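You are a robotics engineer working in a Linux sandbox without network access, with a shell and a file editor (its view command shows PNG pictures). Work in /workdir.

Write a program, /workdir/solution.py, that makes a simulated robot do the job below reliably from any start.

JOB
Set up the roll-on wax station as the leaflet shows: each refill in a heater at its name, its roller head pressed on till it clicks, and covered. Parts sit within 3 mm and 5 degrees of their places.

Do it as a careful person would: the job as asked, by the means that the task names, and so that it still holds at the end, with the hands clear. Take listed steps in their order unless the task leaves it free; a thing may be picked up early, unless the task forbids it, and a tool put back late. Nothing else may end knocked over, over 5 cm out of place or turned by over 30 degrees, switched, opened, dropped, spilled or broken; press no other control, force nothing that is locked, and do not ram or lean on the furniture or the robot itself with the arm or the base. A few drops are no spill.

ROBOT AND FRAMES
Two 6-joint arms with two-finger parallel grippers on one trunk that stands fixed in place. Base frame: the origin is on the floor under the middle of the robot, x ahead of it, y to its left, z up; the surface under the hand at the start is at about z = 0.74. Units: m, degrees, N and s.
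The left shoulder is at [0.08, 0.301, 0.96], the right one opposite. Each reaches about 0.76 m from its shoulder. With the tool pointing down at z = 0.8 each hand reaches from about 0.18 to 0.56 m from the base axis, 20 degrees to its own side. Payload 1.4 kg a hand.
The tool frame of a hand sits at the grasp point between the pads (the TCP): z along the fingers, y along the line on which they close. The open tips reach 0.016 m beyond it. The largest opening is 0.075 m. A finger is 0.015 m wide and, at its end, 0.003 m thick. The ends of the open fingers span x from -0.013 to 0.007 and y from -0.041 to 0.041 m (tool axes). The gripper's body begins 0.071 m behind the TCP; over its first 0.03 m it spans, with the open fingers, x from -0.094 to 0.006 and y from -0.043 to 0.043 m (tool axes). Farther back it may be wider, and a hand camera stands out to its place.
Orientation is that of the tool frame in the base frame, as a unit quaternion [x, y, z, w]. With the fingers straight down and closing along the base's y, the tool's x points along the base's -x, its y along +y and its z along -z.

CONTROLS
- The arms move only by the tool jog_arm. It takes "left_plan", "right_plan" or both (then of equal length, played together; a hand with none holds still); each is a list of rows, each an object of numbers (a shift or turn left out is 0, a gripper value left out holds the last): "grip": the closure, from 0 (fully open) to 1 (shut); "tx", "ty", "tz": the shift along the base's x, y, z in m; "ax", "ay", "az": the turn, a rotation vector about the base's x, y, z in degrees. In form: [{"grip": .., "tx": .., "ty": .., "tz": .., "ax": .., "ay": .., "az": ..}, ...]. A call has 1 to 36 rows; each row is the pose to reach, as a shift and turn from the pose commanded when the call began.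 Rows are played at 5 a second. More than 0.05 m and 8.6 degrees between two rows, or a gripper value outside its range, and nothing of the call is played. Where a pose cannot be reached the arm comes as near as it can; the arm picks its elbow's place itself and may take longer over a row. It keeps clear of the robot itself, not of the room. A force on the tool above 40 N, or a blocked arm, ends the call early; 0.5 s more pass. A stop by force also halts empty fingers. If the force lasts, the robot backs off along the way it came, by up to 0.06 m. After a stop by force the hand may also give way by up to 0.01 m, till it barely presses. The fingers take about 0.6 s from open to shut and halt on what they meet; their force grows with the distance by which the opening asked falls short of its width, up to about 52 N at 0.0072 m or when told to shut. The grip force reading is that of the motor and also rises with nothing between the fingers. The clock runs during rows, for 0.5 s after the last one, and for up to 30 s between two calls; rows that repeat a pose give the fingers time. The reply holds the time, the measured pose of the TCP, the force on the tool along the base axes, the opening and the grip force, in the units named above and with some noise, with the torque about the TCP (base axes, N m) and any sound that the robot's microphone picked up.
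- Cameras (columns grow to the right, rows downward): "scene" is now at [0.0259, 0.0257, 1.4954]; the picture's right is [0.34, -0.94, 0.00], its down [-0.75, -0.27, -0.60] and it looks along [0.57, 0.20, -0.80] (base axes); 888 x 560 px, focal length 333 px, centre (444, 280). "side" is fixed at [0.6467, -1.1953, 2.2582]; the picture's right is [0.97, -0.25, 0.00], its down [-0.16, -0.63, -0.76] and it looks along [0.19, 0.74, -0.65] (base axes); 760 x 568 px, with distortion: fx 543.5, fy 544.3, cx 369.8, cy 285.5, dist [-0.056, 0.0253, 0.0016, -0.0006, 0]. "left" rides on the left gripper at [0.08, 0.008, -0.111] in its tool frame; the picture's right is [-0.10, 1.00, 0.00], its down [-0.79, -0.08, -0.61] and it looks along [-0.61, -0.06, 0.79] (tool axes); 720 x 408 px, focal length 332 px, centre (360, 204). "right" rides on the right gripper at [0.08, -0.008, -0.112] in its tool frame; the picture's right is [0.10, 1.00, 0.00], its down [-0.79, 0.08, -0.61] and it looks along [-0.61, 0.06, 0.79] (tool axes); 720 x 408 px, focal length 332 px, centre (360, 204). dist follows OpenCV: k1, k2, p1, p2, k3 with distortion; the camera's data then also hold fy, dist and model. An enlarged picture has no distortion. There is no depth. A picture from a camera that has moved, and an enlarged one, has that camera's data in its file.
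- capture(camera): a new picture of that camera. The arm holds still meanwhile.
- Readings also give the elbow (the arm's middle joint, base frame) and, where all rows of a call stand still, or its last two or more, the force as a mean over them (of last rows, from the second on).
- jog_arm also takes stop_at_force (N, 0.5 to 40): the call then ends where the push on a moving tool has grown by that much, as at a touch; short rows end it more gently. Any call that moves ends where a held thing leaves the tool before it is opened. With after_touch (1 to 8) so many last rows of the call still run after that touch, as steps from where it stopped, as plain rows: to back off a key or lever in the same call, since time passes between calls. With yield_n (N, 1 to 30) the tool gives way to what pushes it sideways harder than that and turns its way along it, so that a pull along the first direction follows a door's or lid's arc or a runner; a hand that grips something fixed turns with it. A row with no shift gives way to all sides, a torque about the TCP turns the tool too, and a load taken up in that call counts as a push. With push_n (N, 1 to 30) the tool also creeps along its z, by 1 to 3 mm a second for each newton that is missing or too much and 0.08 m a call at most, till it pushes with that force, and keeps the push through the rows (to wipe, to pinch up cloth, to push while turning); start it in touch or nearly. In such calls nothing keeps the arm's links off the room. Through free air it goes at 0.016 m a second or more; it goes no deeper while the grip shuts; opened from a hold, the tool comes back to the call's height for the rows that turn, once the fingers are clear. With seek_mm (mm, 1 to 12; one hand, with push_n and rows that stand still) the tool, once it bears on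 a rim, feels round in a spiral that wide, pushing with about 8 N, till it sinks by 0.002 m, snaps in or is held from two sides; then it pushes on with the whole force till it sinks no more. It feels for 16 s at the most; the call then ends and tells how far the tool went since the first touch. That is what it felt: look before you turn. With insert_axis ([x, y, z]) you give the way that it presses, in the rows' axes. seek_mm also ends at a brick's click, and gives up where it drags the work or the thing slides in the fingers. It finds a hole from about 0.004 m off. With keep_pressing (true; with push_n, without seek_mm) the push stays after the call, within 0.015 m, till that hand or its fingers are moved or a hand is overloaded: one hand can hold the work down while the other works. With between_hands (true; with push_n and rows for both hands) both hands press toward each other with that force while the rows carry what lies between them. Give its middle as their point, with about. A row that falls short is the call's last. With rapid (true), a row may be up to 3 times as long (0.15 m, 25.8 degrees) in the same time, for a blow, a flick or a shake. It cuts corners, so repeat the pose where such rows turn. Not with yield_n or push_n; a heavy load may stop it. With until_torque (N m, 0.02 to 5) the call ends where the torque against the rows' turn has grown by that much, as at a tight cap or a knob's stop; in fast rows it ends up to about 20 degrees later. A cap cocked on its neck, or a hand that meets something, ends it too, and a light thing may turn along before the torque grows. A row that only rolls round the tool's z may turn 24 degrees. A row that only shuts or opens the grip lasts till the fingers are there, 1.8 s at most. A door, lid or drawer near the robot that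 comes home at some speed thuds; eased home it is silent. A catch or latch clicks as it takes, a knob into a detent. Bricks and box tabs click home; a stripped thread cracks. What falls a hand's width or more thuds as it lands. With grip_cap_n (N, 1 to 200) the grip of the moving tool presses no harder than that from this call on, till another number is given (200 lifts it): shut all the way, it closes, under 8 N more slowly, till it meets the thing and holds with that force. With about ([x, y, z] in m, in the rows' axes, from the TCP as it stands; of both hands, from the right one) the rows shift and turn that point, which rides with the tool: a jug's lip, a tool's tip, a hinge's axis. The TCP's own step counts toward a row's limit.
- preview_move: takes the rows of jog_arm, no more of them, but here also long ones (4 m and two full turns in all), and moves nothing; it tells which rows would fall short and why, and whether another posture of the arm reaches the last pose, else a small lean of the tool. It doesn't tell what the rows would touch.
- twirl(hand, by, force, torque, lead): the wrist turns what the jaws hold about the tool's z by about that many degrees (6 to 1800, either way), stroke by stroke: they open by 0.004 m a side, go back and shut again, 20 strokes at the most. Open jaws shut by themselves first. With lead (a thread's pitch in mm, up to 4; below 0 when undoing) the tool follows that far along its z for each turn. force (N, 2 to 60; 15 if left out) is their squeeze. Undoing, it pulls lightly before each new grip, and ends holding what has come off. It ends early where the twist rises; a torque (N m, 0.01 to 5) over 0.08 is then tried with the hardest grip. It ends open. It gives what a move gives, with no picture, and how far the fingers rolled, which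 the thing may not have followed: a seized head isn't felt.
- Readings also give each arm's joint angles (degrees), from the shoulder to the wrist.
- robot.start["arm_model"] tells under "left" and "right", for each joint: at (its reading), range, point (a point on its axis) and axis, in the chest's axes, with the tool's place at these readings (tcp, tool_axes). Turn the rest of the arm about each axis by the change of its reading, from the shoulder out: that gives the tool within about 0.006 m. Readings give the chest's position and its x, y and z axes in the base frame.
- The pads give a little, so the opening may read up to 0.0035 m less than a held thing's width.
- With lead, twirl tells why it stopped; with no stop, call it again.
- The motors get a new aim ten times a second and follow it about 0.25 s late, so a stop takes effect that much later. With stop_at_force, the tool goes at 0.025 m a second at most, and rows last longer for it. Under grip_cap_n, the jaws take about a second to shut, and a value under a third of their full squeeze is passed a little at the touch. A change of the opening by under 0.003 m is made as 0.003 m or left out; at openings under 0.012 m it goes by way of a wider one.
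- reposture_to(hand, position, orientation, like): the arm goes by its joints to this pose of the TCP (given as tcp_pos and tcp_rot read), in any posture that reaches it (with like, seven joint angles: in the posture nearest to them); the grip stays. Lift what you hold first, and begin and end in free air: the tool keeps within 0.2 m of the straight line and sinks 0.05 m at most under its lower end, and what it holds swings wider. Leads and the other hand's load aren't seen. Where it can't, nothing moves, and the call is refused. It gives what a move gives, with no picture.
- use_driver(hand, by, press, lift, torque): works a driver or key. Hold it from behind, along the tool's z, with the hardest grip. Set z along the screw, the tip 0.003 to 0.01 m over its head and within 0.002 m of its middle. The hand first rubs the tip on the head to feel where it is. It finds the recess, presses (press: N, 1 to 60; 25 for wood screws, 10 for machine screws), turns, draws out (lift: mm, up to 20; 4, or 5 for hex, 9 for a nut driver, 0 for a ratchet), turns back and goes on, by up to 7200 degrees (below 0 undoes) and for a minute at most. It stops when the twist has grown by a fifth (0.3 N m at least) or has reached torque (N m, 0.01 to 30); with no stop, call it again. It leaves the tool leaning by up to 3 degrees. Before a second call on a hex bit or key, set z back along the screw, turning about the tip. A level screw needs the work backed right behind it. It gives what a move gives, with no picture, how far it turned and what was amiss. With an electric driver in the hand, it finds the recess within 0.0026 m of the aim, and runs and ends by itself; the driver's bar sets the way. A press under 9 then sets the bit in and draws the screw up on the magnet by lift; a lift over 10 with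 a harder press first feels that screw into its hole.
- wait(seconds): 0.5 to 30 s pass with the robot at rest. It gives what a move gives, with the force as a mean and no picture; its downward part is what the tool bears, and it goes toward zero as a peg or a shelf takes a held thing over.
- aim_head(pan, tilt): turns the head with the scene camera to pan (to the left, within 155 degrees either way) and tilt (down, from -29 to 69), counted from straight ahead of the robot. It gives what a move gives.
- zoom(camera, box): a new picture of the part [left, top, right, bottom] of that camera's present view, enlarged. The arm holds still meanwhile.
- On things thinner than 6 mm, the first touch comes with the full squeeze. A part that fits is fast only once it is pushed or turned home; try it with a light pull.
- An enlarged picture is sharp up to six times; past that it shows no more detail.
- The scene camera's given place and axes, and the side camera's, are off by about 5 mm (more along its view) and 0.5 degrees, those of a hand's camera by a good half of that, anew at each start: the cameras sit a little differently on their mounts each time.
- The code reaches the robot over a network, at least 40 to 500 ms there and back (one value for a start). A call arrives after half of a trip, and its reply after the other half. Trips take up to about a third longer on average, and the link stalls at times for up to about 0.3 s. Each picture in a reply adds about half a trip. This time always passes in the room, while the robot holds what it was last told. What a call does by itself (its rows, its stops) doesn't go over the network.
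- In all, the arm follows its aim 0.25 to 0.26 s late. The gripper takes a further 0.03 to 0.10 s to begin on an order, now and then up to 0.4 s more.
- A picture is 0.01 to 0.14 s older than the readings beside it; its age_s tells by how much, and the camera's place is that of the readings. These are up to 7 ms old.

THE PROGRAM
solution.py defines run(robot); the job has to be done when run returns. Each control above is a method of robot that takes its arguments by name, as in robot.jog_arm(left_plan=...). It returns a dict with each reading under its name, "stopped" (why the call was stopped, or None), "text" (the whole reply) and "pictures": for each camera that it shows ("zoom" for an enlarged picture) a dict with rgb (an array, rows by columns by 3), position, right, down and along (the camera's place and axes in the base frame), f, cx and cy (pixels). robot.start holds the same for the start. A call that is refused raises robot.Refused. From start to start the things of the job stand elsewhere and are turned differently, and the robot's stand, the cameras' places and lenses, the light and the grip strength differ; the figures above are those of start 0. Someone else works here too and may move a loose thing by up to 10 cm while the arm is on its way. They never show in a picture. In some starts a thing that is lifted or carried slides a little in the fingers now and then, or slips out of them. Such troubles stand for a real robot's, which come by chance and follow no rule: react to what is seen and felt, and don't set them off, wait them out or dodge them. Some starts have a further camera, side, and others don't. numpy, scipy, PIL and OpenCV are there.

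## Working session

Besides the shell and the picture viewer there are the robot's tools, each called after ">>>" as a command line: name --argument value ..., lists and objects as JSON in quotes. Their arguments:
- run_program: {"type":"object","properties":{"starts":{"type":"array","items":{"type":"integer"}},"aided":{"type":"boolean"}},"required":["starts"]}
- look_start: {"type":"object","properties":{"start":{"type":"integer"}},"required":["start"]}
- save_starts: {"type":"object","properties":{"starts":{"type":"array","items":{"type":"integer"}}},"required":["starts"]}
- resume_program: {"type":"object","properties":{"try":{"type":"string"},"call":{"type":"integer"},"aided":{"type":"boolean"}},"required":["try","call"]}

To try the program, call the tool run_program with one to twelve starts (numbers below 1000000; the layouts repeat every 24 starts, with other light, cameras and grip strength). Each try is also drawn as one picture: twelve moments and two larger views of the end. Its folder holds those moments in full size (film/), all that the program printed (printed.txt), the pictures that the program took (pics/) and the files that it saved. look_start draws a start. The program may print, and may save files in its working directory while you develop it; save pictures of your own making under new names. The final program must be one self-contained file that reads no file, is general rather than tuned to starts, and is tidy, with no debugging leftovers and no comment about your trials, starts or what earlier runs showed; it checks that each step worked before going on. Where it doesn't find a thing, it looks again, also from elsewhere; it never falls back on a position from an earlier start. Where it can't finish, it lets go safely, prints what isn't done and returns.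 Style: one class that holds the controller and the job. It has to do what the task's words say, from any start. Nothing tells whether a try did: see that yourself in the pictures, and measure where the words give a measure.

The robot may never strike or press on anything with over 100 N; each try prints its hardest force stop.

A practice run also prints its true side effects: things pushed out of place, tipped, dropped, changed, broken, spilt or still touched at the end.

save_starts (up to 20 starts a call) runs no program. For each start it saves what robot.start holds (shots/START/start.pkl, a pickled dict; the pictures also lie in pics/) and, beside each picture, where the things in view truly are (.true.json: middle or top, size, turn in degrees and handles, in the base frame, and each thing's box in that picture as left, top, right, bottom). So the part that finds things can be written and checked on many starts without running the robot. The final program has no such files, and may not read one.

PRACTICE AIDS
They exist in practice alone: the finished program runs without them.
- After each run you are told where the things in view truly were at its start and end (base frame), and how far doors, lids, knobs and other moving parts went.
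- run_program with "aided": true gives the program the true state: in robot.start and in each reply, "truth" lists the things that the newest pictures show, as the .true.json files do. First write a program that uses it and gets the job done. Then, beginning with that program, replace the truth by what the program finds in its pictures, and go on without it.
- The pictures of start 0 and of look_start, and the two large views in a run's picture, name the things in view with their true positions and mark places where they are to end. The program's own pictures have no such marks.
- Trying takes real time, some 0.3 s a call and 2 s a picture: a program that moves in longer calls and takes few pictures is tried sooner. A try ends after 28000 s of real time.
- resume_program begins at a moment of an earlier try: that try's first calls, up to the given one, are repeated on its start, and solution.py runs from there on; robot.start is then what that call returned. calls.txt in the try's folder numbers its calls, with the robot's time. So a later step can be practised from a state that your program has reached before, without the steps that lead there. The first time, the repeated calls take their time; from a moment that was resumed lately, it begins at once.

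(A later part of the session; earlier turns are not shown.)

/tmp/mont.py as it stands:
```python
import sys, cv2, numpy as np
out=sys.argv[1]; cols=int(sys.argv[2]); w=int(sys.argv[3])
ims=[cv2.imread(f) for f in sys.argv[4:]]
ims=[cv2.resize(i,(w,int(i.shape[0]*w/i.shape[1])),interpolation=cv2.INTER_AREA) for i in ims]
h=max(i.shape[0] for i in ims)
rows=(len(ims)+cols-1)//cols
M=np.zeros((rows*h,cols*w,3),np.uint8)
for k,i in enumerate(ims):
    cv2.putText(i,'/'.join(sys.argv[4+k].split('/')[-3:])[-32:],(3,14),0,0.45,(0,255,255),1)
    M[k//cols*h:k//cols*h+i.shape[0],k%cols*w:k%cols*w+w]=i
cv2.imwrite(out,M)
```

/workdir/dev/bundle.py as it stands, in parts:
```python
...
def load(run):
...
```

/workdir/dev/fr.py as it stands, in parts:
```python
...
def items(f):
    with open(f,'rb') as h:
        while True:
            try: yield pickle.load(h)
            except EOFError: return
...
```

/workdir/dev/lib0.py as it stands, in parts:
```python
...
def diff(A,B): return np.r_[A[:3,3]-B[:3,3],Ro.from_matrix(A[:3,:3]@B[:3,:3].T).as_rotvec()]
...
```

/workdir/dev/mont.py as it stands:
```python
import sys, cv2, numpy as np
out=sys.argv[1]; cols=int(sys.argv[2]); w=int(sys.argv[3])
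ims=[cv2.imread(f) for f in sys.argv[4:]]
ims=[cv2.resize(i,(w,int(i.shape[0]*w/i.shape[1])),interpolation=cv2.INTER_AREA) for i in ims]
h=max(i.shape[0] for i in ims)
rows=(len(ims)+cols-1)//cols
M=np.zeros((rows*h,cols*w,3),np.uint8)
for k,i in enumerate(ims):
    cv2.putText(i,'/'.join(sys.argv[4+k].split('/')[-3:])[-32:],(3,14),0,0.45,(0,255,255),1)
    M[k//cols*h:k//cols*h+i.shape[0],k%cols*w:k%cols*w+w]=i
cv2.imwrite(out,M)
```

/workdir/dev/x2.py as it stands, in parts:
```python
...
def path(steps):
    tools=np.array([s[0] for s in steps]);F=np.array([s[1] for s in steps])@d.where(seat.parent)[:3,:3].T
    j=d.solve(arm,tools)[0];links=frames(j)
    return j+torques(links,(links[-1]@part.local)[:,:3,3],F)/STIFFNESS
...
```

>>> run_program --starts '[96,97,98,99,100,132]'

```text
start 96: the program ran to its end; ended at 1001 s after 558 calls; force stops 0; side effects: none; picture: runs/057_start96/film.png
truly, at the start (base frame, m): wax heater dock middle [0.486, 0.042, 0.759], turned -8.0 degrees; heater sleeve middle [0.493, 0.363, 0.798], turned -71.0 degrees; honey wax refill middle [0.501, -0.137, 0.807], turned -88.0 degrees; roller cover middle [0.362, 0.498, 0.76], turned -136.0 degrees; heater sleeve middle [0.39, 0.268, 0.798], turned -162.0 degrees; rose wax refill middle [0.547, -0.212, 0.807], turned -93.0 degrees; roller cover middle [0.36, 0.444, 0.76], turned 39.0 degrees; heater sleeve middle [0.581, 0.348, 0.798], turned 172.0 degrees; aloe wax refill middle [0.491, -0.288, 0.807], turned -84.0 degrees; roller cover middle [0.413, 0.35, 0.76], turned -91.0 degrees; wide roller head middle [0.343, -0.241, 0.751], turned 76.0 degrees; medium roller head middle [0.395, -0.14, 0.759], turned 75.0 degrees; narrow roller head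 middle [0.451, -0.196, 0.759], turned 83.0 degrees; right wax station board middle [0.492, -0.209, 0.748], turned -93.0 degrees; left wax station board middle [0.475, 0.403, 0.744], turned -80.0 degrees
truly, at the end (base frame, m): wax heater dock middle [0.486, 0.042, 0.759], turned -8.0 degrees; heater sleeve middle [0.487, 0.047, 0.804], turned -7.0 degrees; honey wax refill middle [0.403, 0.06, 0.825], turned -8.0 degrees; roller cover middle [0.404, 0.06, 0.902], turned 172.0 degrees; heater sleeve middle [0.571, 0.035, 0.804], turned 172.0 degrees; rose wax refill middle [0.488, 0.047, 0.825], turned -7.0 degrees; roller cover middle [0.487, 0.047, 0.902], turned 172.0 degrees; heater sleeve middle [0.403, 0.06, 0.804], turned 172.0 degrees; aloe wax refill middle [0.572, 0.034, 0.825], turned -8.0 degrees; roller cover middle [0.573, 0.034, 0.902], turned 172.0 degrees; wide roller head middle [0.403, 0.06, 0.893], turned 173.0 degrees; medium roller head middle [0.488, 0.047, 0.893], turned 171.0 degrees; narrow roller head middle [0.572, 0.034, 0.893], turned 172.0 degrees; left wax station board middle [0.475, 0.403, 0.744], turned -80.0 degrees; right wax station board middle [0.492, -0.209, 0.748], turned -93.0 degrees

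start 97: the program ran to its end; ended at 1303 s after 649 calls; force stops 0; side effects: none; picture: runs/057_start97/film.png
truly, at the start (base frame, m): wax heater dock middle [0.543, -0.067, 0.759], turned -1.0 degrees; heater sleeve middle [0.465, 0.336, 0.798], turned -57.0 degrees; honey wax refill middle [0.573, -0.293, 0.807], turned -77.0 degrees; roller cover middle [0.407, 0.356, 0.757], turned 77.0 degrees; heater sleeve middle [0.51, 0.221, 0.798], turned 14.0 degrees; rose wax refill middle [0.549, -0.369, 0.807], turned 121.0 degrees; roller cover middle [0.418, 0.238, 0.76], turned 80.0 degrees; heater sleeve middle [0.691, 0.293, 0.769], turned 101.0 degrees; aloe wax refill middle [0.553, -0.455, 0.807], turned -101.0 degrees; roller cover middle [0.415, 0.117, 0.76], turned -29.0 degrees; wide roller head middle [0.442, -0.473, 0.759], turned 30.0 degrees; medium roller head middle [0.455, -0.328, 0.759], turned 51.0 degrees; narrow roller head middle [0.403, -0.41, 0.753], turned -38.0 degrees; left wax station board middle [0.516, 0.211, 0.744], turned -89.0 degrees; right wax station board middle [0.539, -0.388, 0.748], turned -77.0 degrees
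truly, at the end (base frame, m): wax heater dock middle [0.541, -0.065, 0.759], turned 0.0 degrees; heater sleeve middle [0.542, -0.059, 0.804], turned 0.0 degrees; honey wax refill middle [0.455, -0.058, 0.825], turned -1.0 degrees; roller cover middle [0.454, -0.058, 0.902], turned -1.0 degrees; heater sleeve middle [0.627, -0.06, 0.804], turned 0.0 degrees; rose wax refill middle [0.542, -0.059, 0.825], turned 180.0 degrees; roller cover middle [0.543, -0.059, 0.902], turned 1.0 degrees; heater sleeve middle [0.456, -0.058, 0.804], turned 0.0 degrees; aloe wax refill middle [0.627, -0.06, 0.825], turned 0.0 degrees; roller cover middle [0.627, -0.059, 0.902], turned 0.0 degrees; wide roller head middle [0.455, -0.058, 0.893], turned 179.0 degrees; medium roller head middle [0.542, -0.059, 0.893], turned 0.0 degrees; narrow roller head middle [0.627, -0.06, 0.893], turned 179.0 degrees; right wax station board middle [0.539, -0.388, 0.748], turned -77.0 degrees; left wax station board middle [0.516, 0.211, 0.744], turned -89.0 degrees
truly, parts that move: nail bar stool seat turns from 0 (shut) to 360 (open) degrees: 0 at the start, 0 to 0 on the way, 0 at the end

start 98: the program ran to its end; ended at 882 s after 510 calls; force stops 0; side effects: none; picture: runs/057_start98/film.png
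truly, at the start (base frame, m): wax heater dock middle [0.456, 0.041, 0.759], turned 42.0 degrees; heater sleeve middle [0.389, 0.237, 0.798], turned -24.0 degrees; honey wax refill middle [0.566, -0.245, 0.807], turned 81.0 degrees; roller cover middle [0.513, 0.43, 0.76], turned -30.0 degrees; heater sleeve middle [0.288, 0.374, 0.757], turned 116.0 degrees; rose wax refill middle [0.525, -0.319, 0.807], turned -99.0 degrees; roller cover middle [0.393, 0.322, 0.76], turned 127.0 degrees; heater sleeve middle [0.522, 0.237, 0.798], turned -29.0 degrees; aloe wax refill middle [0.468, -0.363, 0.807], turned 165.0 degrees; roller cover middle [0.451, 0.237, 0.76], turned -84.0 degrees; wide roller head middle [0.362, -0.366, 0.759], turned 53.0 degrees; medium roller head middle [0.448, -0.245, 0.759], turned -179.0 degrees; narrow roller head middle [0.347, -0.292, 0.757], turned 172.0 degrees; right wax station board middle [0.471, -0.311, 0.748], turned -99.0 degrees; left wax station board middle [0.491, 0.327, 0.744], turned -84.0 degrees
truly, at the end (base frame, m): wax heater dock middle [0.456, 0.041, 0.759], turned 42.0 degrees; heater sleeve middle [0.452, 0.046, 0.804], turned -138.0 degrees; honey wax refill middle [0.388, -0.011, 0.825], turned 42.0 degrees; roller cover middle [0.516, 0.103, 0.902], turned -138.0 degrees; heater sleeve middle [0.388, -0.011, 0.804], turned -138.0 degrees; rose wax refill middle [0.451, 0.046, 0.825], turned -138.0 degrees; roller cover middle [0.389, -0.012, 0.902], turned 42.0 degrees; heater sleeve middle [0.516, 0.103, 0.804], turned 42.0 degrees; aloe wax refill middle [0.516, 0.104, 0.825], turned -138.0 degrees; roller cover middle [0.452, 0.045, 0.902], turned -138.0 degrees; wide roller head middle [0.388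, -0.011, 0.893], turned -138.0 degrees; medium roller head middle [0.451, 0.046, 0.893], turned -138.0 degrees; narrow roller head middle [0.516, 0.104, 0.893], turned -138.0 degrees; right wax station board middle [0.471, -0.311, 0.748], turned -99.0 degrees; left wax station board middle [0.491, 0.327, 0.744], turned -84.0 degrees

start 99: the program ran to its end; ended at 1012 s after 537 calls; force stops 0; side effects: none; picture: runs/057_start99/film.png
truly, at the start (base frame, m): wax heater dock middle [0.535, -0.019, 0.759], turned -155.0 degrees; heater sleeve middle [0.628, 0.374, 0.798], turned -54.0 degrees; honey wax refill middle [0.584, -0.233, 0.807], turned -94.0 degrees; roller cover middle [0.455, 0.42, 0.76], turned -126.0 degrees; heater sleeve middle [0.334, 0.305, 0.757], turned 96.0 degrees; rose wax refill middle [0.578, -0.318, 0.807], turned -94.0 degrees; roller cover middle [0.51, 0.283, 0.76], turned -175.0 degrees; heater sleeve middle [0.53, 0.344, 0.798], turned 80.0 degrees; aloe wax refill middle [0.526, -0.355, 0.807], turned -123.0 degrees; roller cover middle [0.45, 0.191, 0.76], turned 10.0 degrees; wide roller head middle [0.394, -0.382, 0.753], turned -100.0 degrees; medium roller head middle [0.479, -0.226, 0.763], turned -94.0 degrees; narrow roller head middle [0.433, -0.283, 0.759], turned 87.0 degrees; left wax station board middle [0.53, 0.289, 0.744], turned -88.0 degrees; right wax station board middle [0.523, -0.314, 0.748], turned -94.0 degrees
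truly, at the end (base frame, m): wax heater dock middle [0.534, -0.017, 0.759], turned -154.0 degrees; heater sleeve middle [0.536, -0.022, 0.804], turned -154.0 degrees; honey wax refill middle [0.612, 0.015, 0.825], turned -154.0 degrees; roller cover middle [0.459, -0.058, 0.902], turned -154.0 degrees; heater sleeve middle [0.46, -0.059, 0.804], turned 26.0 degrees; rose wax refill middle [0.537, -0.021, 0.825], turned 26.0 degrees; roller cover middle [0.537, -0.022, 0.902], turned -154.0 degrees; heater sleeve middle [0.612, 0.015, 0.804], turned 26.0 degrees; aloe wax refill middle [0.46, -0.058, 0.825], turned -154.0 degrees; roller cover middle [0.612, 0.015, 0.902], turned 27.0 degrees; wide roller head middle [0.612, 0.015, 0.893], turned -153.0 degrees; medium roller head middle [0.537, -0.021, 0.893], turned -154.0 degrees; narrow roller head middle [0.46, -0.058, 0.893], turned -154.0 degrees; right wax station board middle [0.523, -0.314, 0.748], turned -94.0 degrees; left wax station board middle [0.531, 0.289, 0.744], turned -88.0 degrees
truly, parts that move: nail bar stool seat turns from 0 (shut) to 360 (open) degrees: 0 at the start, 0 to 0 on the way, 0 at the end

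start 100: the program ran to its end; ended at 1117 s after 534 calls; force stops 0; side effects: none; picture: runs/057_start100/film.png
truly, at the start (base frame, m): wax heater dock middle [0.499, -0.119, 0.759], turned -178.0 degrees; heater sleeve middle [0.625, 0.107, 0.757], turned -82.0 degrees; honey wax refill middle [0.537, -0.275, 0.807], turned -90.0 degrees; roller cover middle [0.377, 0.262, 0.76], turned -77.0 degrees; heater sleeve middle [0.546, 0.199, 0.798], turned -153.0 degrees; rose wax refill middle [0.537, -0.36, 0.807], turned -90.0 degrees; roller cover middle [0.449, 0.169, 0.76], turned 70.0 degrees; heater sleeve middle [0.47, 0.283, 0.798], turned 1.0 degrees; aloe wax refill middle [0.484, -0.411, 0.807], turned 157.0 degrees; roller cover middle [0.358, 0.131, 0.76], turned -44.0 degrees; wide roller head middle [0.377, -0.472, 0.759], turned 21.0 degrees; medium roller head middle [0.457, -0.287, 0.759], turned -11.0 degrees; narrow roller head middle [0.33, -0.283, 0.751], turned -122.0 degrees; left wax station board middle [0.447, 0.195, 0.744], turned -94.0 degrees; right wax station board middle [0.482, -0.36, 0.748], turned -90.0 degrees
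truly, at the end (base frame, m): wax heater dock middle [0.499, -0.119, 0.759], turned -178.0 degrees; heater sleeve middle [0.414, -0.127, 0.804], turned -178.0 degrees; honey wax refill middle [0.585, -0.122, 0.825], turned -179.0 degrees; roller cover middle [0.415, -0.126, 0.902], turned -179.0 degrees; heater sleeve middle [0.584, -0.122, 0.804], turned -179.0 degrees; rose wax refill middle [0.5, -0.125, 0.825], turned 2.0 degrees; roller cover middle [0.5, -0.125, 0.902], turned 2.0 degrees; heater sleeve middle [0.499, -0.125, 0.804], turned 2.0 degrees; aloe wax refill middle [0.415, -0.127, 0.825], turned -178.0 degrees; roller cover middle [0.585, -0.122, 0.903], turned -177.0 degrees; wide roller head middle [0.585, -0.122, 0.894], turned 1.0 degrees; medium roller head middle [0.5, -0.125, 0.893], turned 2.0 degrees; narrow roller head middle [0.415, -0.127, 0.893], turned 1.0 degrees; right wax station board middle [0.482, -0.36, 0.748], turned -90.0 degrees; left wax station board middle [0.447, 0.195, 0.744], turned -94.0 degrees

start 132: the program ran to its end; ended at 945 s after 508 calls; force stops 0; side effects: none; picture: runs/057_start132/film.png
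truly, at the start (base frame, m): wax heater dock middle [0.513, -0.073, 0.759], turned -85.0 degrees; heater sleeve middle [0.508, 0.205, 0.798], turned -109.0 degrees; honey wax refill middle [0.587, -0.275, 0.807], turned -90.0 degrees; roller cover middle [0.554, 0.37, 0.757], turned -38.0 degrees; heater sleeve middle [0.626, 0.313, 0.798], turned -107.0 degrees; rose wax refill middle [0.587, -0.36, 0.807], turned -90.0 degrees; roller cover middle [0.405, 0.236, 0.758], turned 141.0 degrees; heater sleeve middle [0.683, 0.046, 0.785], turned 67.0 degrees; aloe wax refill middle [0.587, -0.445, 0.807], turned -90.0 degrees; roller cover middle [0.52, 0.119, 0.76], turned -16.0 degrees; wide roller head middle [0.392, -0.424, 0.751], turned 57.0 degrees; medium roller head middle [0.532, -0.333, 0.759], turned -78.0 degrees; narrow roller head middle [0.424, -0.353, 0.759], turned -72.0 degrees; left wax station board middle [0.532, 0.22, 0.744], turned -90.0 degrees; right wax station board middle [0.532, -0.36, 0.748], turned -90.0 degrees
truly, at the end (base frame, m): wax heater dock middle [0.513, -0.073, 0.759], turned -85.0 degrees; heater sleeve middle [0.525, -0.157, 0.804], turned 95.0 degrees; honey wax refill middle [0.512, 0.014, 0.825], turned -85.0 degrees; roller cover middle [0.513, 0.014, 0.902], turned -85.0 degrees; heater sleeve middle [0.518, -0.073, 0.804], turned -85.0 degrees; rose wax refill middle [0.518, -0.073, 0.825], turned -86.0 degrees; roller cover middle [0.527, -0.157, 0.902], turned 95.0 degrees; heater sleeve middle [0.512, 0.013, 0.804], turned 95.0 degrees; aloe wax refill middle [0.526, -0.157, 0.825], turned -86.0 degrees; roller cover middle [0.518, -0.072, 0.902], turned 94.0 degrees; wide roller head middle [0.512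, 0.014, 0.893], turned 95.0 degrees; medium roller head middle [0.518, -0.073, 0.893], turned 94.0 degrees; narrow roller head middle [0.526, -0.157, 0.893], turned 95.0 degrees; right wax station board middle [0.532, -0.36, 0.748], turned -90.0 degrees; left wax station board middle [0.532, 0.22, 0.744], turned -90.0 degrees
```

```bash
mkdir -p /workdir/dev && cd /workdir && cat > dev/tol.py <<'E'
import numpy as np
# dock x,y,yaw ; per bay (honey, rose, aloe): sleeve, refill, head, cover  (mm)
D={
108:((513,-72,-85),[[(511,13),(511,14),(511,14),(511,14)],[(519,-73),(519,-72),(519,-72),(518,-71)],[(526,-156),(527,-156),(527,-156),(526,-155)]]),
109:((518,32,-89),[[(522,118),(522,119),(522,119),(522,119)],[(524,32),(523,31),(523,31),(523,32)],[(525,-53),(524,-54),(524,-54),(525,-53)]]),
110:((494,-108,91),[[(489,-194),(489,-194),(489,-194),(490,-194)],[(487,-108),(487,-108),(487,-108),(487,-107)],[(485,-24),(485,-25),(486,-24),(487,-24)]]),
111:((485,-5,31),[[(410,-44),(410,-45),(410,-45),(409,-45)],[(482,1),(483,1),(483,1),(482,1)],[(555,45),(556,45),(556,45),(555,45)]]),
112:((569,-73,-125),[[(622,-7),(621,-7),(621,-7),(621,-7)],[(574,-76),(575,-76),(575,-76),(575,-75)],[(524,-146),(523,-146),(523,-146),(524,-146)]]),
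117:((454,-17,76),[[(428,-98),(428,-98),(428,-98),(428,-97)],[(447,-16),(447,-17),(447,-17),(446,-16)],[(467,66)]*4]),
96:((486,42,-8),[[(403,60),(403,60),(403,60),(404,60)],[(487,47),(488,47),(488,47),(487,47)],[(571,35),(572,34),(572,34),(573,34)]]),
97:((541,-65,0),[[(456,-58),(455,-58),(455,-58),(454,-58)],[(542,-59),(542,-59),(542,-59),(543,-59)],[(627,-60),(627,-60),(627,-60),(627,-59)]]),
98:((456,41,42),[[(388,-11),(388,-11),(388,-11),(389,-12)],[(452,46),(451,46),(451,46),(452,45)],[(516,103),(516,104),(516,104),(516,103)]]),
99:((534,-17,-154),[[(612,15)]*4,[(536,-22),(537,-21),(537,-21),(537,-22)],[(460,-59),(460,-58),(460,-58),(459,-58)]]),
100:((499,-119,-178),[[(584,-122),(585,-122),(585,-122),(585,-122)],[(499,-125),(500,-125),(500,-125),(500,-125)],[(414,-127),(415,-127),(415,-127),(415,-126)]]),
132:((513,-73,-85),[[(512,13),(512,14),(512,14),(513,14)],[(518,-73),(518,-73),(518,-73),(518,-72)],[(525,-157),(526,-157),(526,-157),(527,-157)]]),
}
import os
if os.path.exists('/workdir/dev/tol_more.py'): exec(open('/workdir/dev/tol_more.py').read())
al=[]
for k,((x,y,a),bays) in D.items():
    a=np.radians(a);R=np.array([[np.cos(a),-np.sin(a)],[np.sin(a),np.cos(a)]])
    o=(np.array(bays)-(x,y))@R-np.array([[(-85,6)],[(0,6)],[(85,6)]])
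    al.append(o); print(k,np.linalg.norm(o,axis=-1).round(1).tolist())
al=np.concatenate(al)
print('mean',al.mean(0).round(2).tolist());print('rms',np.sqrt((al**2).mean(0)).round(2).tolist());print('max',abs(al).max(0).round(2).tolist())
print('rel rms',np.sqrt((np.diff(al,axis=1)**2).mean(0)).round(2).tolist())
E
python3 dev/tol.py; sed -n 436,474p solution.py; sed -n 280,287p solution.py
```

```text
108 [[0.6, 1.0, 1.0, 1.0], [1.5, 0.5, 0.5, 1.1], [0.4, 0.6, 0.6, 1.2]]
109 [[1.0, 2.0, 2.0, 2.0], [0.1, 1.5, 1.5, 1.0], [0.5, 1.9, 1.9, 0.5]]
110 [[1.0, 1.0, 1.0, 1.0], [1.0, 1.0, 1.0, 1.5], [1.8, 2.4, 1.0, 1.0]]
111 [[1.0, 1.7, 1.7, 1.4], [0.9, 1.4, 1.4, 0.9], [1.1, 1.6, 1.6, 1.1]]
112 [[0.7, 1.7, 1.7, 1.7], [0.4, 1.2, 1.2, 1.8], [1.2, 2.2, 2.2, 1.2]]
117 [[0.4, 0.4, 0.4, 1.1], [1.3, 1.9, 1.9, 2.2], [2.0, 2.0, 2.0, 2.0]]
96 [[0.4, 0.4, 0.4, 1.4], [1.0, 1.5, 1.5, 1.0], [1.1, 2.3, 2.3, 2.9]]
97 [[1.0, 1.4, 1.4, 2.2], [1.0, 1.0, 1.0, 2.0], [1.4, 1.4, 1.4, 1.0]]
98 [[0.9, 0.9, 0.9, 0.6], [0.5, 1.1, 1.1, 0.5], [1.1, 1.9, 1.9, 1.1]]
99 [[1.0, 1.0, 1.0, 1.0], [0.7, 1.4, 1.4, 0.5], [0.7, 1.7, 1.7, 2.1]]
100 [[0.2, 0.8, 0.8, 0.8], [0.2, 0.8, 0.8, 0.8], [1.0, 1.2, 1.2, 2.1]]
132 [[0.9, 1.9, 1.9, 2.3], [1.1, 1.1, 1.1, 1.1], [1.4, 0.4, 0.4, 0.6]]
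mean [[0.14, -0.09], [-0.02, -0.18], [0.0, -0.21], [-0.12, -0.22]]
rms [[0.64, 0.77], [1.07, 0.97], [1.03, 0.94], [1.09, 0.96]]
max [[1.52, 1.53], [1.92, 1.95], [1.92, 1.95], [2.27, 2.03]]
rel rms [[0.74, 0.53], [0.16, 0.17], [0.7, 0.7]]

@lru_cache(64)
def entry(below, corner):
    """Poses over its seat on the thing below, and the forces, that lead a part in by one corner.

    Leaning, it is set into the opening, drawn to that corner, righted and drawn back to the middle.
    """
    how, corner = look_up(FITS, below), np.array(corner)
    rows = [dict(depth=-10, aside=np.full(2, how.aside), lean=np.array(how.lean), side=np.zeros(2), down=0)]

    def ramp(count, **goal):
        last = rows[-1]
        rows.extend({key: value + (goal.get(key, value) - value) * share for key, value in last.items()}
                    for share in np.arange(1, count + 1) / count)

    ramp(3, depth=1)
    ramp(2, depth=3, down=1.5)
    for axes, depth in how.stages:
        axes, now = np.array(axes), rows[-1]
        ramp(8, depth=depth - 3, aside=np.where(axes, np.negative(how.sweep), now["aside"]), side=axes * how.side)
        ramp(7, depth=depth, lean=now["lean"] * (1 - axes))
        ramp(7, aside=now["aside"] * (1 - axes), side=0, down=2.2)
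    depth, aside, lean, side, down = (np.array([row[key] for row in rows]) for key in rows[0])
    pivot, lean = shift(*(corner * how.mouth / 2 * MM), 0), radians(lean * corner)
    places = shift(*(-how.sense * aside * corner * MM).T, (how.depth - depth) * MM)
    return Record(poses=places @ pivot @ turn(0, -lean[:, 1]) @ turn(1, lean[:, 0]) @ inv(pivot),
                  forces=np.c_[how.sense * side * corner, -down])


@lru_cache(1)
def pressings():
    """Tool poses in a head's frame with the fingertips astride its roller."""
    half, across, along = np.reshape(np.meshgrid([0, np.pi], radians(np.arange(-30, 31, 5)),
                                                 radians(np.arange(-45, 46, 5))), (3, -1))
    return (shift(0, 0, 0.029) @ turn(2, half) @ turn(0, across) @ turn(1, -along) @ DOWN
            @ shift(-0.004 * np.sign(along), 0, 0) @ pose(place=-FINGERTIP))

# Matching the models to pictures. A view is a thing's pose in the camera's frame.

def head_model(top, roller, clarity=0.85):
    return model([[ring(48.6, 24.6, 2.3, z) for z in (0, 8.2)], [ring(49.2, 25.1, 2.3, z) for z in (8.2, 11.4)],
                  [ring(length, 16.3, 0, z) for length, z in ((40.6, 11.4), (40.6, 16.9), (top, 23.6))],
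                  [disc(5.5, x, 0, 24.4)[:, [2, 0, 1]] for x in (-roller / 2, roller / 2)]],
                 [ring(37, 16, 0, 0)[::-1]], 1.2, ((0, 0), (0, 108), (0, 126), (0, 143), (1, 90)), clarity=clarity)


@lru_cache(64)
```

>>> run_program --starts '[101,102,103,104,105,106]'

```text
start 101: the program ran to its end; ended at 415 s after 221 calls; force stops 0; side effects: wax refill0 is still touched; picture: runs/058_start101/film.png
truly, at the start (base frame, m): wax heater dock middle [0.551, -0.092, 0.759], turned -150.0 degrees; heater sleeve middle [0.507, 0.356, 0.798], turned -10.0 degrees; honey wax refill middle [0.609, -0.293, 0.807], turned -89.0 degrees; roller cover middle [0.561, 0.292, 0.76], turned 100.0 degrees; heater sleeve middle [0.581, 0.145, 0.798], turned 104.0 degrees; rose wax refill middle [0.565, -0.349, 0.807], turned 11.0 degrees; roller cover middle [0.492, 0.253, 0.76], turned -8.0 degrees; heater sleeve middle [0.504, 0.111, 0.798], turned 142.0 degrees; aloe wax refill middle [0.611, -0.463, 0.807], turned -89.0 degrees; roller cover middle [0.455, 0.204, 0.757], turned 168.0 degrees; wide roller head middle [0.552, -0.435, 0.759], turned 126.0 degrees; medium roller head middle [0.504, -0.295, 0.763], turned -89.0 degrees; narrow roller head middle [0.458, -0.344, 0.759], turned 101.0 degrees; left wax station board middle [0.584, 0.221, 0.744], turned -92.0 degrees; right wax station board middle [0.555, -0.379, 0.748], turned -89.0 degrees
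truly, at the end (base frame, m): wax heater dock middle [0.55, -0.091, 0.759], turned -149.0 degrees; heater sleeve middle [0.48, -0.14, 0.804], turned -149.0 degrees; honey wax refill middle [0.301, -0.429, 0.985], turned -153.0 degrees; roller cover middle [0.561, 0.292, 0.76], turned 100.0 degrees; heater sleeve middle [0.553, -0.096, 0.804], turned 31.0 degrees; rose wax refill middle [0.565, -0.349, 0.807], turned 11.0 degrees; roller cover middle [0.492, 0.253, 0.76], turned -8.0 degrees; heater sleeve middle [0.626, -0.052, 0.804], turned 31.0 degrees; aloe wax refill middle [0.611, -0.463, 0.807], turned -89.0 degrees; roller cover middle [0.455, 0.205, 0.757], turned 168.0 degrees; wide roller head middle [0.552, -0.435, 0.759], turned 126.0 degrees; medium roller head middle [0.504, -0.295, 0.763], turned -89.0 degrees; narrow roller head middle [0.458, -0.344, 0.759], turned 101.0 degrees; right wax station board middle [0.555, -0.379, 0.748], turned -89.0 degrees
truly, parts that move: nail bar stool seat turns from 0 (shut) to 360 (open) degrees: 0 at the start, 0 to 0 on the way, 0 at the end
Stopped, since the right arm does not reach.
Not done at the honey bay: honey refill, wide head, cover.
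Not done at the rose bay: rose refill, medium head, cover.
Not done at the aloe bay: aloe refill, narrow head, cover.

start 102: the program ran to its end; ended at 1274 s after 589 calls; force stops 0; side effects: none; picture: runs/058_start102/film.png
truly, at the start (base frame, m): wax heater dock middle [0.469, -0.094, 0.759], turned -163.0 degrees; heater sleeve middle [0.634, 0.122, 0.757], turned -100.0 degrees; honey wax refill middle [0.533, -0.289, 0.807], turned -92.0 degrees; roller cover middle [0.397, 0.279, 0.76], turned -134.0 degrees; heater sleeve middle [0.511, 0.242, 0.798], turned 0.0 degrees; rose wax refill middle [0.531, -0.374, 0.807], turned -92.0 degrees; roller cover middle [0.428, 0.196, 0.76], turned 116.0 degrees; heater sleeve middle [0.522, 0.152, 0.798], turned 69.0 degrees; aloe wax refill middle [0.529, -0.459, 0.807], turned -92.0 degrees; roller cover middle [0.361, 0.169, 0.76], turned -158.0 degrees; wide roller head middle [0.367, -0.453, 0.759], turned 76.0 degrees; medium roller head middle [0.47, -0.287, 0.759], turned -68.0 degrees; narrow roller head middle [0.462, -0.433, 0.759], turned -79.0 degrees; left wax station board middle [0.488, 0.271, 0.744], turned -98.0 degrees; right wax station board middle [0.476, -0.372, 0.748], turned -92.0 degrees
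truly, at the end (base frame, m): wax heater dock middle [0.469, -0.094, 0.759], turned -163.0 degrees; heater sleeve middle [0.39, -0.124, 0.804], turned -163.0 degrees; honey wax refill middle [0.553, -0.075, 0.825], turned -163.0 degrees; roller cover middle [0.471, -0.1, 0.902], turned -162.0 degrees; heater sleeve middle [0.471, -0.099, 0.804], turned 17.0 degrees; rose wax refill middle [0.471, -0.099, 0.825], turned -163.0 degrees; roller cover middle [0.389, -0.124, 0.902], turned 18.0 degrees; heater sleeve middle [0.552, -0.075, 0.804], turned 17.0 degrees; aloe wax refill middle [0.39, -0.124, 0.825], turned 18.0 degrees; roller cover middle [0.553, -0.076, 0.903], turned -163.0 degrees; wide roller head middle [0.553, -0.075, 0.894], turned 18.0 degrees; medium roller head middle [0.471, -0.099, 0.893], turned 17.0 degrees; narrow roller head middle [0.39, -0.124, 0.893], turned -163.0 degrees; right wax station board middle [0.476, -0.372, 0.748], turned -92.0 degrees; left wax station board middle [0.487, 0.271, 0.744], turned -98.0 degrees

start 103: the program ran to its end; ended at 1106 s after 604 calls; force stops 0; side effects: none; picture: runs/058_start103/film.png
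truly, at the start (base frame, m): wax heater dock middle [0.536, -0.015, 0.759], turned 10.0 degrees; heater sleeve middle [0.625, 0.47, 0.798], turned 23.0 degrees; honey wax refill middle [0.555, -0.19, 0.807], turned -87.0 degrees; roller cover middle [0.398, 0.379, 0.758], turned -55.0 degrees; heater sleeve middle [0.54, 0.415, 0.798], turned 148.0 degrees; rose wax refill middle [0.56, -0.275, 0.807], turned -87.0 degrees; roller cover middle [0.449, 0.306, 0.76], turned -18.0 degrees; heater sleeve middle [0.562, 0.256, 0.798], turned -105.0 degrees; aloe wax refill middle [0.565, -0.36, 0.807], turned -87.0 degrees; roller cover middle [0.407, 0.231, 0.757], turned 4.0 degrees; wide roller head middle [0.423, -0.345, 0.759], turned -6.0 degrees; medium roller head middle [0.514, -0.231, 0.759], turned 94.0 degrees; narrow roller head middle [0.455, -0.281, 0.763], turned -87.0 degrees; right wax station board middle [0.505, -0.278, 0.748], turned -87.0 degrees; left wax station board middle [0.528, 0.333, 0.744], turned -85.0 degrees
truly, at the end (base frame, m): wax heater dock middle [0.536, -0.015, 0.759], turned 10.0 degrees; heater sleeve middle [0.451, -0.023, 0.804], turned 9.0 degrees; honey wax refill middle [0.451, -0.023, 0.825], turned -171.0 degrees; roller cover middle [0.536, -0.01, 0.902], turned 10.0 degrees; heater sleeve middle [0.62, 0.007, 0.804], turned -170.0 degrees; rose wax refill middle [0.536, -0.01, 0.825], turned 10.0 degrees; roller cover middle [0.619, 0.006, 0.902], turned -169.0 degrees; heater sleeve middle [0.536, -0.009, 0.804], turned -170.0 degrees; aloe wax refill middle [0.62, 0.007, 0.825], turned -170.0 degrees; roller cover middle [0.45, -0.022, 0.902], turned 8.0 degrees; wide roller head middle [0.451, -0.023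, 0.893], turned -171.0 degrees; medium roller head middle [0.536, -0.01, 0.893], turned -170.0 degrees; narrow roller head middle [0.62, 0.007, 0.893], turned 10.0 degrees; right wax station board middle [0.505, -0.278, 0.748], turned -87.0 degrees; left wax station board middle [0.528, 0.333, 0.744], turned -85.0 degrees

start 104: the program ran to its end; ended at 956 s after 525 calls; force stops 0; side effects: none; picture: runs/058_start104/film.png
truly, at the start (base frame, m): wax heater dock middle [0.504, 0.03, 0.759], turned 95.0 degrees; heater sleeve middle [0.588, 0.424, 0.798], turned -62.0 degrees; honey wax refill middle [0.545, -0.174, 0.807], turned -91.0 degrees; roller cover middle [0.459, 0.409, 0.76], turned -117.0 degrees; heater sleeve middle [0.345, 0.351, 0.795], turned 42.0 degrees; rose wax refill middle [0.544, -0.259, 0.807], turned -91.0 degrees; roller cover middle [0.478, 0.341, 0.76], turned 80.0 degrees; heater sleeve middle [0.473, 0.25, 0.798], turned -143.0 degrees; aloe wax refill middle [0.493, -0.365, 0.807], turned 97.0 degrees; roller cover middle [0.388, 0.201, 0.76], turned 9.0 degrees; wide roller head middle [0.418, -0.282, 0.759], turned 151.0 degrees; medium roller head middle [0.46, -0.18, 0.759], turned 100.0 degrees; narrow roller head middle [0.337, -0.219, 0.751], turned -179.0 degrees; left wax station board middle [0.483, 0.325, 0.744], turned -87.0 degrees; right wax station board middle [0.489, -0.259, 0.748], turned -91.0 degrees
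truly, at the end (base frame, m): wax heater dock middle [0.503, 0.03, 0.759], turned 95.0 degrees; heater sleeve middle [0.503, -0.055, 0.804], turned -86.0 degrees; honey wax refill middle [0.504, -0.054, 0.825], turned -86.0 degrees; roller cover middle [0.489, 0.115, 0.902], turned -85.0 degrees; heater sleeve middle [0.489, 0.115, 0.804], turned -85.0 degrees; rose wax refill middle [0.496, 0.029, 0.825], turned -85.0 degrees; roller cover middle [0.496, 0.028, 0.902], turned -83.0 degrees; heater sleeve middle [0.497, 0.029, 0.804], turned 95.0 degrees; aloe wax refill middle [0.489, 0.115, 0.825], turned 95.0 degrees; roller cover middle [0.503, -0.055, 0.902], turned -85.0 degrees; wide roller head middle [0.504, -0.054, 0.893], turned 95.0 degrees; medium roller head middle [0.496, 0.029, 0.893], turned 96.0 degrees; narrow roller head middle [0.489, 0.115, 0.893], turned 95.0 degrees; left wax station board middle [0.483, 0.325, 0.744], turned -87.0 degrees; right wax station board middle [0.489, -0.259, 0.748], turned -91.0 degrees
truly, parts that move: nail bar stool seat turns from 0 (shut) to 360 (open) degrees: 0 at the start, 0 to 0 on the way, 0 at the end

start 105: the program ran to its end; ended at 1199 s after 552 calls; force stops 0; side effects: none; picture: runs/058_start105/film.png
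truly, at the start (base frame, m): wax heater dock middle [0.536, -0.023, 0.759], turned -171.0 degrees; heater sleeve middle [0.603, 0.405, 0.798], turned -87.0 degrees; honey wax refill middle [0.605, -0.179, 0.807], turned -94.0 degrees; roller cover middle [0.469, 0.456, 0.758], turned -147.0 degrees; heater sleeve middle [0.548, 0.323, 0.798], turned -68.0 degrees; rose wax refill middle [0.555, -0.254, 0.807], turned -6.0 degrees; roller cover middle [0.461, 0.358, 0.76], turned 5.0 degrees; heater sleeve middle [0.456, 0.204, 0.798], turned -94.0 degrees; aloe wax refill middle [0.623, -0.369, 0.807], turned 83.0 degrees; roller cover middle [0.538, 0.244, 0.76], turned -10.0 degrees; wide roller head middle [0.458, -0.346, 0.759], turned -161.0 degrees; medium roller head middle [0.437, -0.181, 0.759], turned -74.0 degrees; narrow roller head middle [0.396, -0.277, 0.751], turned 109.0 degrees; right wax station board middle [0.544, -0.26, 0.748], turned -94.0 degrees; left wax station board middle [0.553, 0.317, 0.744], turned -87.0 degrees
truly, at the end (base frame, m): wax heater dock middle [0.536, -0.023, 0.759], turned -171.0 degrees; heater sleeve middle [0.453, -0.041, 0.804], turned -171.0 degrees; honey wax refill middle [0.62, -0.015, 0.825], turned 10.0 degrees; roller cover middle [0.453, -0.041, 0.902], turned 9.0 degrees; heater sleeve middle [0.538, -0.028, 0.804], turned 9.0 degrees; rose wax refill middle [0.538, -0.028, 0.825], turned 9.0 degrees; roller cover middle [0.537, -0.029, 0.902], turned 10.0 degrees; heater sleeve middle [0.62, -0.014, 0.804], turned 10.0 degrees; aloe wax refill middle [0.453, -0.041, 0.825], turned -170.0 degrees; roller cover middle [0.62, -0.015, 0.902], turned -171.0 degrees; wide roller head middle [0.62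, -0.015, 0.893], turned -170.0 degrees; medium roller head middle [0.538, -0.028, 0.893], turned -170.0 degrees; narrow roller head middle [0.453, -0.041, 0.893], turned 9.0 degrees; left wax station board middle [0.553, 0.317, 0.744], turned -87.0 degrees; right wax station board middle [0.544, -0.26, 0.748], turned -94.0 degrees
truly, parts that move: nail bar stool seat turns from 0 (shut) to 360 (open) degrees: 0 at the start, 0 to 0 on the way, 0 at the end

start 106: the program ran to its end; ended at 1264 s after 633 calls; force stops 0; side effects: none; picture: runs/058_start106/film.png
truly, at the start (base frame, m): wax heater dock middle [0.486, -0.137, 0.759], turned 17.0 degrees; heater sleeve middle [0.63, 0.266, 0.798], turned 156.0 degrees; honey wax refill middle [0.553, -0.337, 0.807], turned 141.0 degrees; roller cover middle [0.488, 0.305, 0.757], turned 132.0 degrees; heater sleeve middle [0.623, 0.202, 0.798], turned 162.0 degrees; rose wax refill middle [0.606, -0.408, 0.807], turned -87.0 degrees; roller cover middle [0.504, 0.187, 0.76], turned -2.0 degrees; heater sleeve middle [0.49, 0.117, 0.798], turned -136.0 degrees; aloe wax refill middle [0.566, -0.435, 0.807], turned 88.0 degrees; roller cover middle [0.409, 0.106, 0.757], turned 44.0 degrees; wide roller head middle [0.426, -0.481, 0.756], turned -138.0 degrees; medium roller head middle [0.496, -0.329, 0.763], turned -87.0 degrees; narrow roller head middle [0.395, -0.405, 0.751], turned 105.0 degrees; right wax station board middle [0.551, -0.411, 0.748], turned -87.0 degrees
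truly, at the end (base frame, m): wax heater dock middle [0.486, -0.136, 0.759], turned 17.0 degrees; heater sleeve middle [0.484, -0.13, 0.804], turned -163.0 degrees; honey wax refill middle [0.402, -0.156, 0.825], turned -163.0 degrees; roller cover middle [0.401, -0.156, 0.902], turned 16.0 degrees; heater sleeve middle [0.402, -0.156, 0.804], turned -163.0 degrees; rose wax refill middle [0.485, -0.129, 0.825], turned 17.0 degrees; roller cover middle [0.484, -0.129, 0.902], turned 17.0 degrees; heater sleeve middle [0.566, -0.107, 0.804], turned -163.0 degrees; aloe wax refill middle [0.567, -0.107, 0.825], turned 17.0 degrees; roller cover middle [0.566, -0.106, 0.902], turned 18.0 degrees; wide roller head middle [0.402, -0.156, 0.893], turned -164.0 degrees; medium roller head middle [0.485, -0.129, 0.893], turned 17.0 degrees; narrow roller head middle [0.567, -0.107, 0.893], turned 18.0 degrees; right wax station board middle [0.551, -0.411, 0.748], turned -87.0 degrees
truly, parts that move: nail bar stool seat turns from 0 (shut) to 360 (open) degrees: 0 at the start, 0 to 0 on the way, 0 at the end
```

```bash
cd /workdir; diff -q solution.py dev/bak/final_057.py; sed -n 150,221p runs/058_start101/calls.txt | awk '{printf "%s %s %s; ", $1,$2,$4}'; echo; cat > dev/pics.py <<'E'
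import glob,os,sys,json
d,a,b=sys.argv[1],int(sys.argv[2]),int(sys.argv[3])
calls=[l.split() for l in open(d+'/calls.txt')]
pc=[c for c in calls if c[3] in('capture','zoom')]
pics=sorted(p for p in glob.glob(d+'/pics/*.png') if not os.path.basename(p).startswith('000'))
for c,p in zip(pc,pics):
    if a<=int(c[0])<=b:
        j=json.load(open(p[:-4]+'.json'))
        print(c[0],c[1],os.path.basename(p),j['position'],[round(v,2) for v in j['along']])
E
python3 dev/pics.py runs/058_start101 150 221
```

```text
150 258.7 jog_arm; 151 258.8 capture; 152 261.1 jog_arm; 153 261.1 capture; 154 262.7 jog_arm; 155 262.8 capture; 156 263.8 jog_arm; 157 265.5 jog_arm; 158 266.9 jog_arm; 159 267.0 capture; 160 274.5 jog_arm; 161 274.5 capture; 162 275.8 jog_arm; 163 277.8 jog_arm; 164 279.2 jog_arm; 165 280.8 jog_arm; 166 285.4 jog_arm; 167 285.4 capture; 168 285.9 zoom; 169 290.6 jog_arm; 170 290.7 capture; 171 293.5 jog_arm; 172 293.5 capture; 173 294.9 jog_arm; 174 295.0 capture; 175 296.1 jog_arm; 176 296.8 jog_arm; 177 298.6 jog_arm; 178 300.2 jog_arm; 179 300.2 capture; 180 305.3 jog_arm; 181 305.4 capture; 182 313.2 jog_arm; 183 315.0 jog_arm; 184 319.8 jog_arm; 185 319.8 capture; 186 321.3 jog_arm; 187 325.2 jog_arm; 188 327.0 jog_arm; 189 331.3 jog_arm; 190 331.4 capture; 191 332.9 jog_arm; 192 337.5 jog_arm; 193 339.3 jog_arm; 194 343.0 jog_arm; 195 343.1 capture; 196 344.6 jog_arm; 197 349.2 jog_arm; 198 351.0 jog_arm; 199 354.7 jog_arm; 200 354.8 capture; 201 356.3 jog_arm; 202 360.7 jog_arm; 203 362.4 jog_arm; 204 366.1 jog_arm; 205 366.2 capture; 206 367.7 jog_arm; 207 372.1 jog_arm; 208 373.8 jog_arm; 209 377.8 jog_arm; 210 377.9 capture; 211 379.6 jog_arm; 212 384.1 jog_arm; 213 385.9 jog_arm; 214 390.0 jog_arm; 215 390.0 capture; 216 391.2 jog_arm; 217 395.4 jog_arm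; 218 397.3 jog_arm; 219 401.0 jog_arm; 220 401.1 capture; 221 415.3 jog_arm; 
151 258.8 180_right.png [0.4794, -0.3003, 1.0006] [0.88, 0.07, -0.47]
153 261.1 182_right.png [0.4915, -0.3019, 0.9589] [0.86, 0.08, -0.5]
155 262.8 184_right.png [0.4895, -0.302, 0.9281] [0.85, 0.08, -0.52]
159 267.0 188_right.png [0.4915, -0.2999, 0.9768] [0.86, 0.09, -0.51]
161 274.5 191_right.png [0.5289, -0.3701, 0.9952] [-0.34, -0.77, -0.53]
167 285.4 197_right.png [0.4522, -0.3382, 1.0834] [0.09, -0.67, -0.74]
168 285.9 198_zoom.png [0.4522, -0.3382, 1.0834] [0.09, -0.67, -0.74]
170 290.7 201_right.png [0.3268, -0.3949, 0.9471] [0.9, -0.44, -0.08]
172 293.5 203_right.png [0.3516, -0.4071, 0.9014] [0.89, -0.45, -0.09]
174 295.0 205_right.png [0.3518, -0.4073, 0.8803] [0.89, -0.45, -0.1]
179 300.2 210_right.png [0.3414, -0.4031, 0.9294] [0.89, -0.44, -0.13]
181 305.4 212_right.png [0.5027, -0.1332, 1.016] [0.82, 0.57, -0.12]
185 319.8 217_right.png [0.3924, -0.0301, 0.8979] [0.82, 0.56, -0.13]
190 331.4 223_right.png [0.3454, -0.0904, 0.8964] [0.82, 0.55, -0.16]
195 343.1 228_right.png [0.3467, -0.0925, 0.8911] [0.81, 0.57, -0.16]
200 354.8 234_right.png [0.3435, -0.0927, 0.8901] [0.81, 0.57, -0.13]
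205 366.2 239_right.png [0.3471, -0.0899, 0.8911] [0.81, 0.58, -0.12]
210 377.9 245_right.png [0.3448, -0.0902, 0.8886] [0.81, 0.58, -0.13]
215 390.0 251_right.png [0.3972, -0.0229, 0.8871] [0.8, 0.58, -0.12]
220 401.1 256_right.png [0.3967, -0.0225, 0.8891] [0.81, 0.58, -0.12]
```

View /workdir/runs/058_start101/film.png

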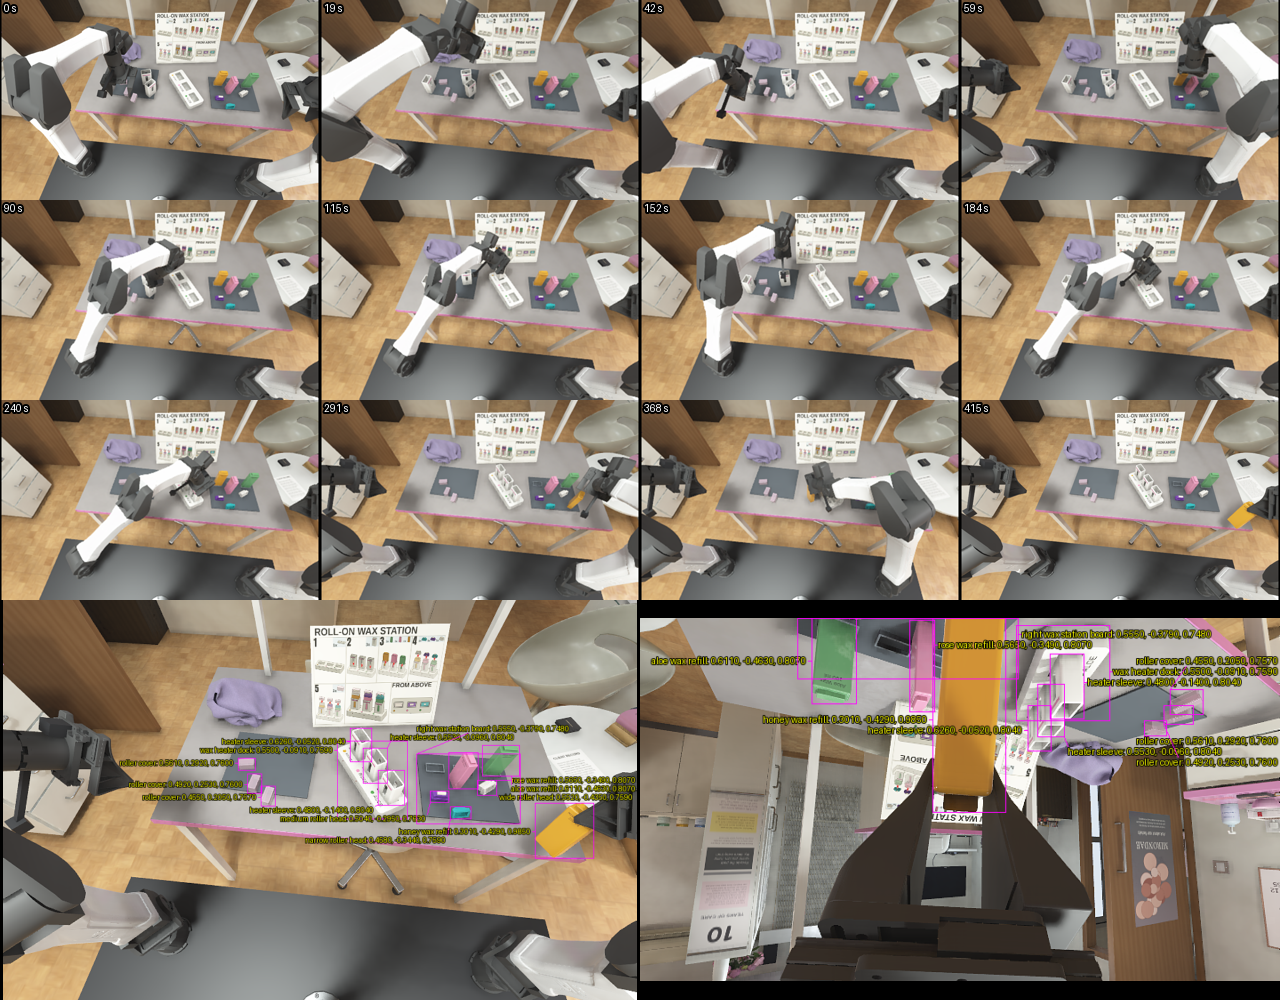

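```bash
cd /workdir && cat > solution.py <<'E'
def run(robot):
    print(robot.start.get("stopped"))
    print(robot.start.get("text"))
    print([k for k in robot.start])
    print(robot.jog_arm(right_plan=[{"tz": 0.0}]*2)["text"])
E
P=runs/058_start101/pics; python3 dev/mont.py /tmp/m.png 3 600 $P/205_right.png $P/210_right.png $P/212_right.png $P/217_right.png $P/223_right.png runs/058_start101/film/10_*.png
```

```text
(no output)
```

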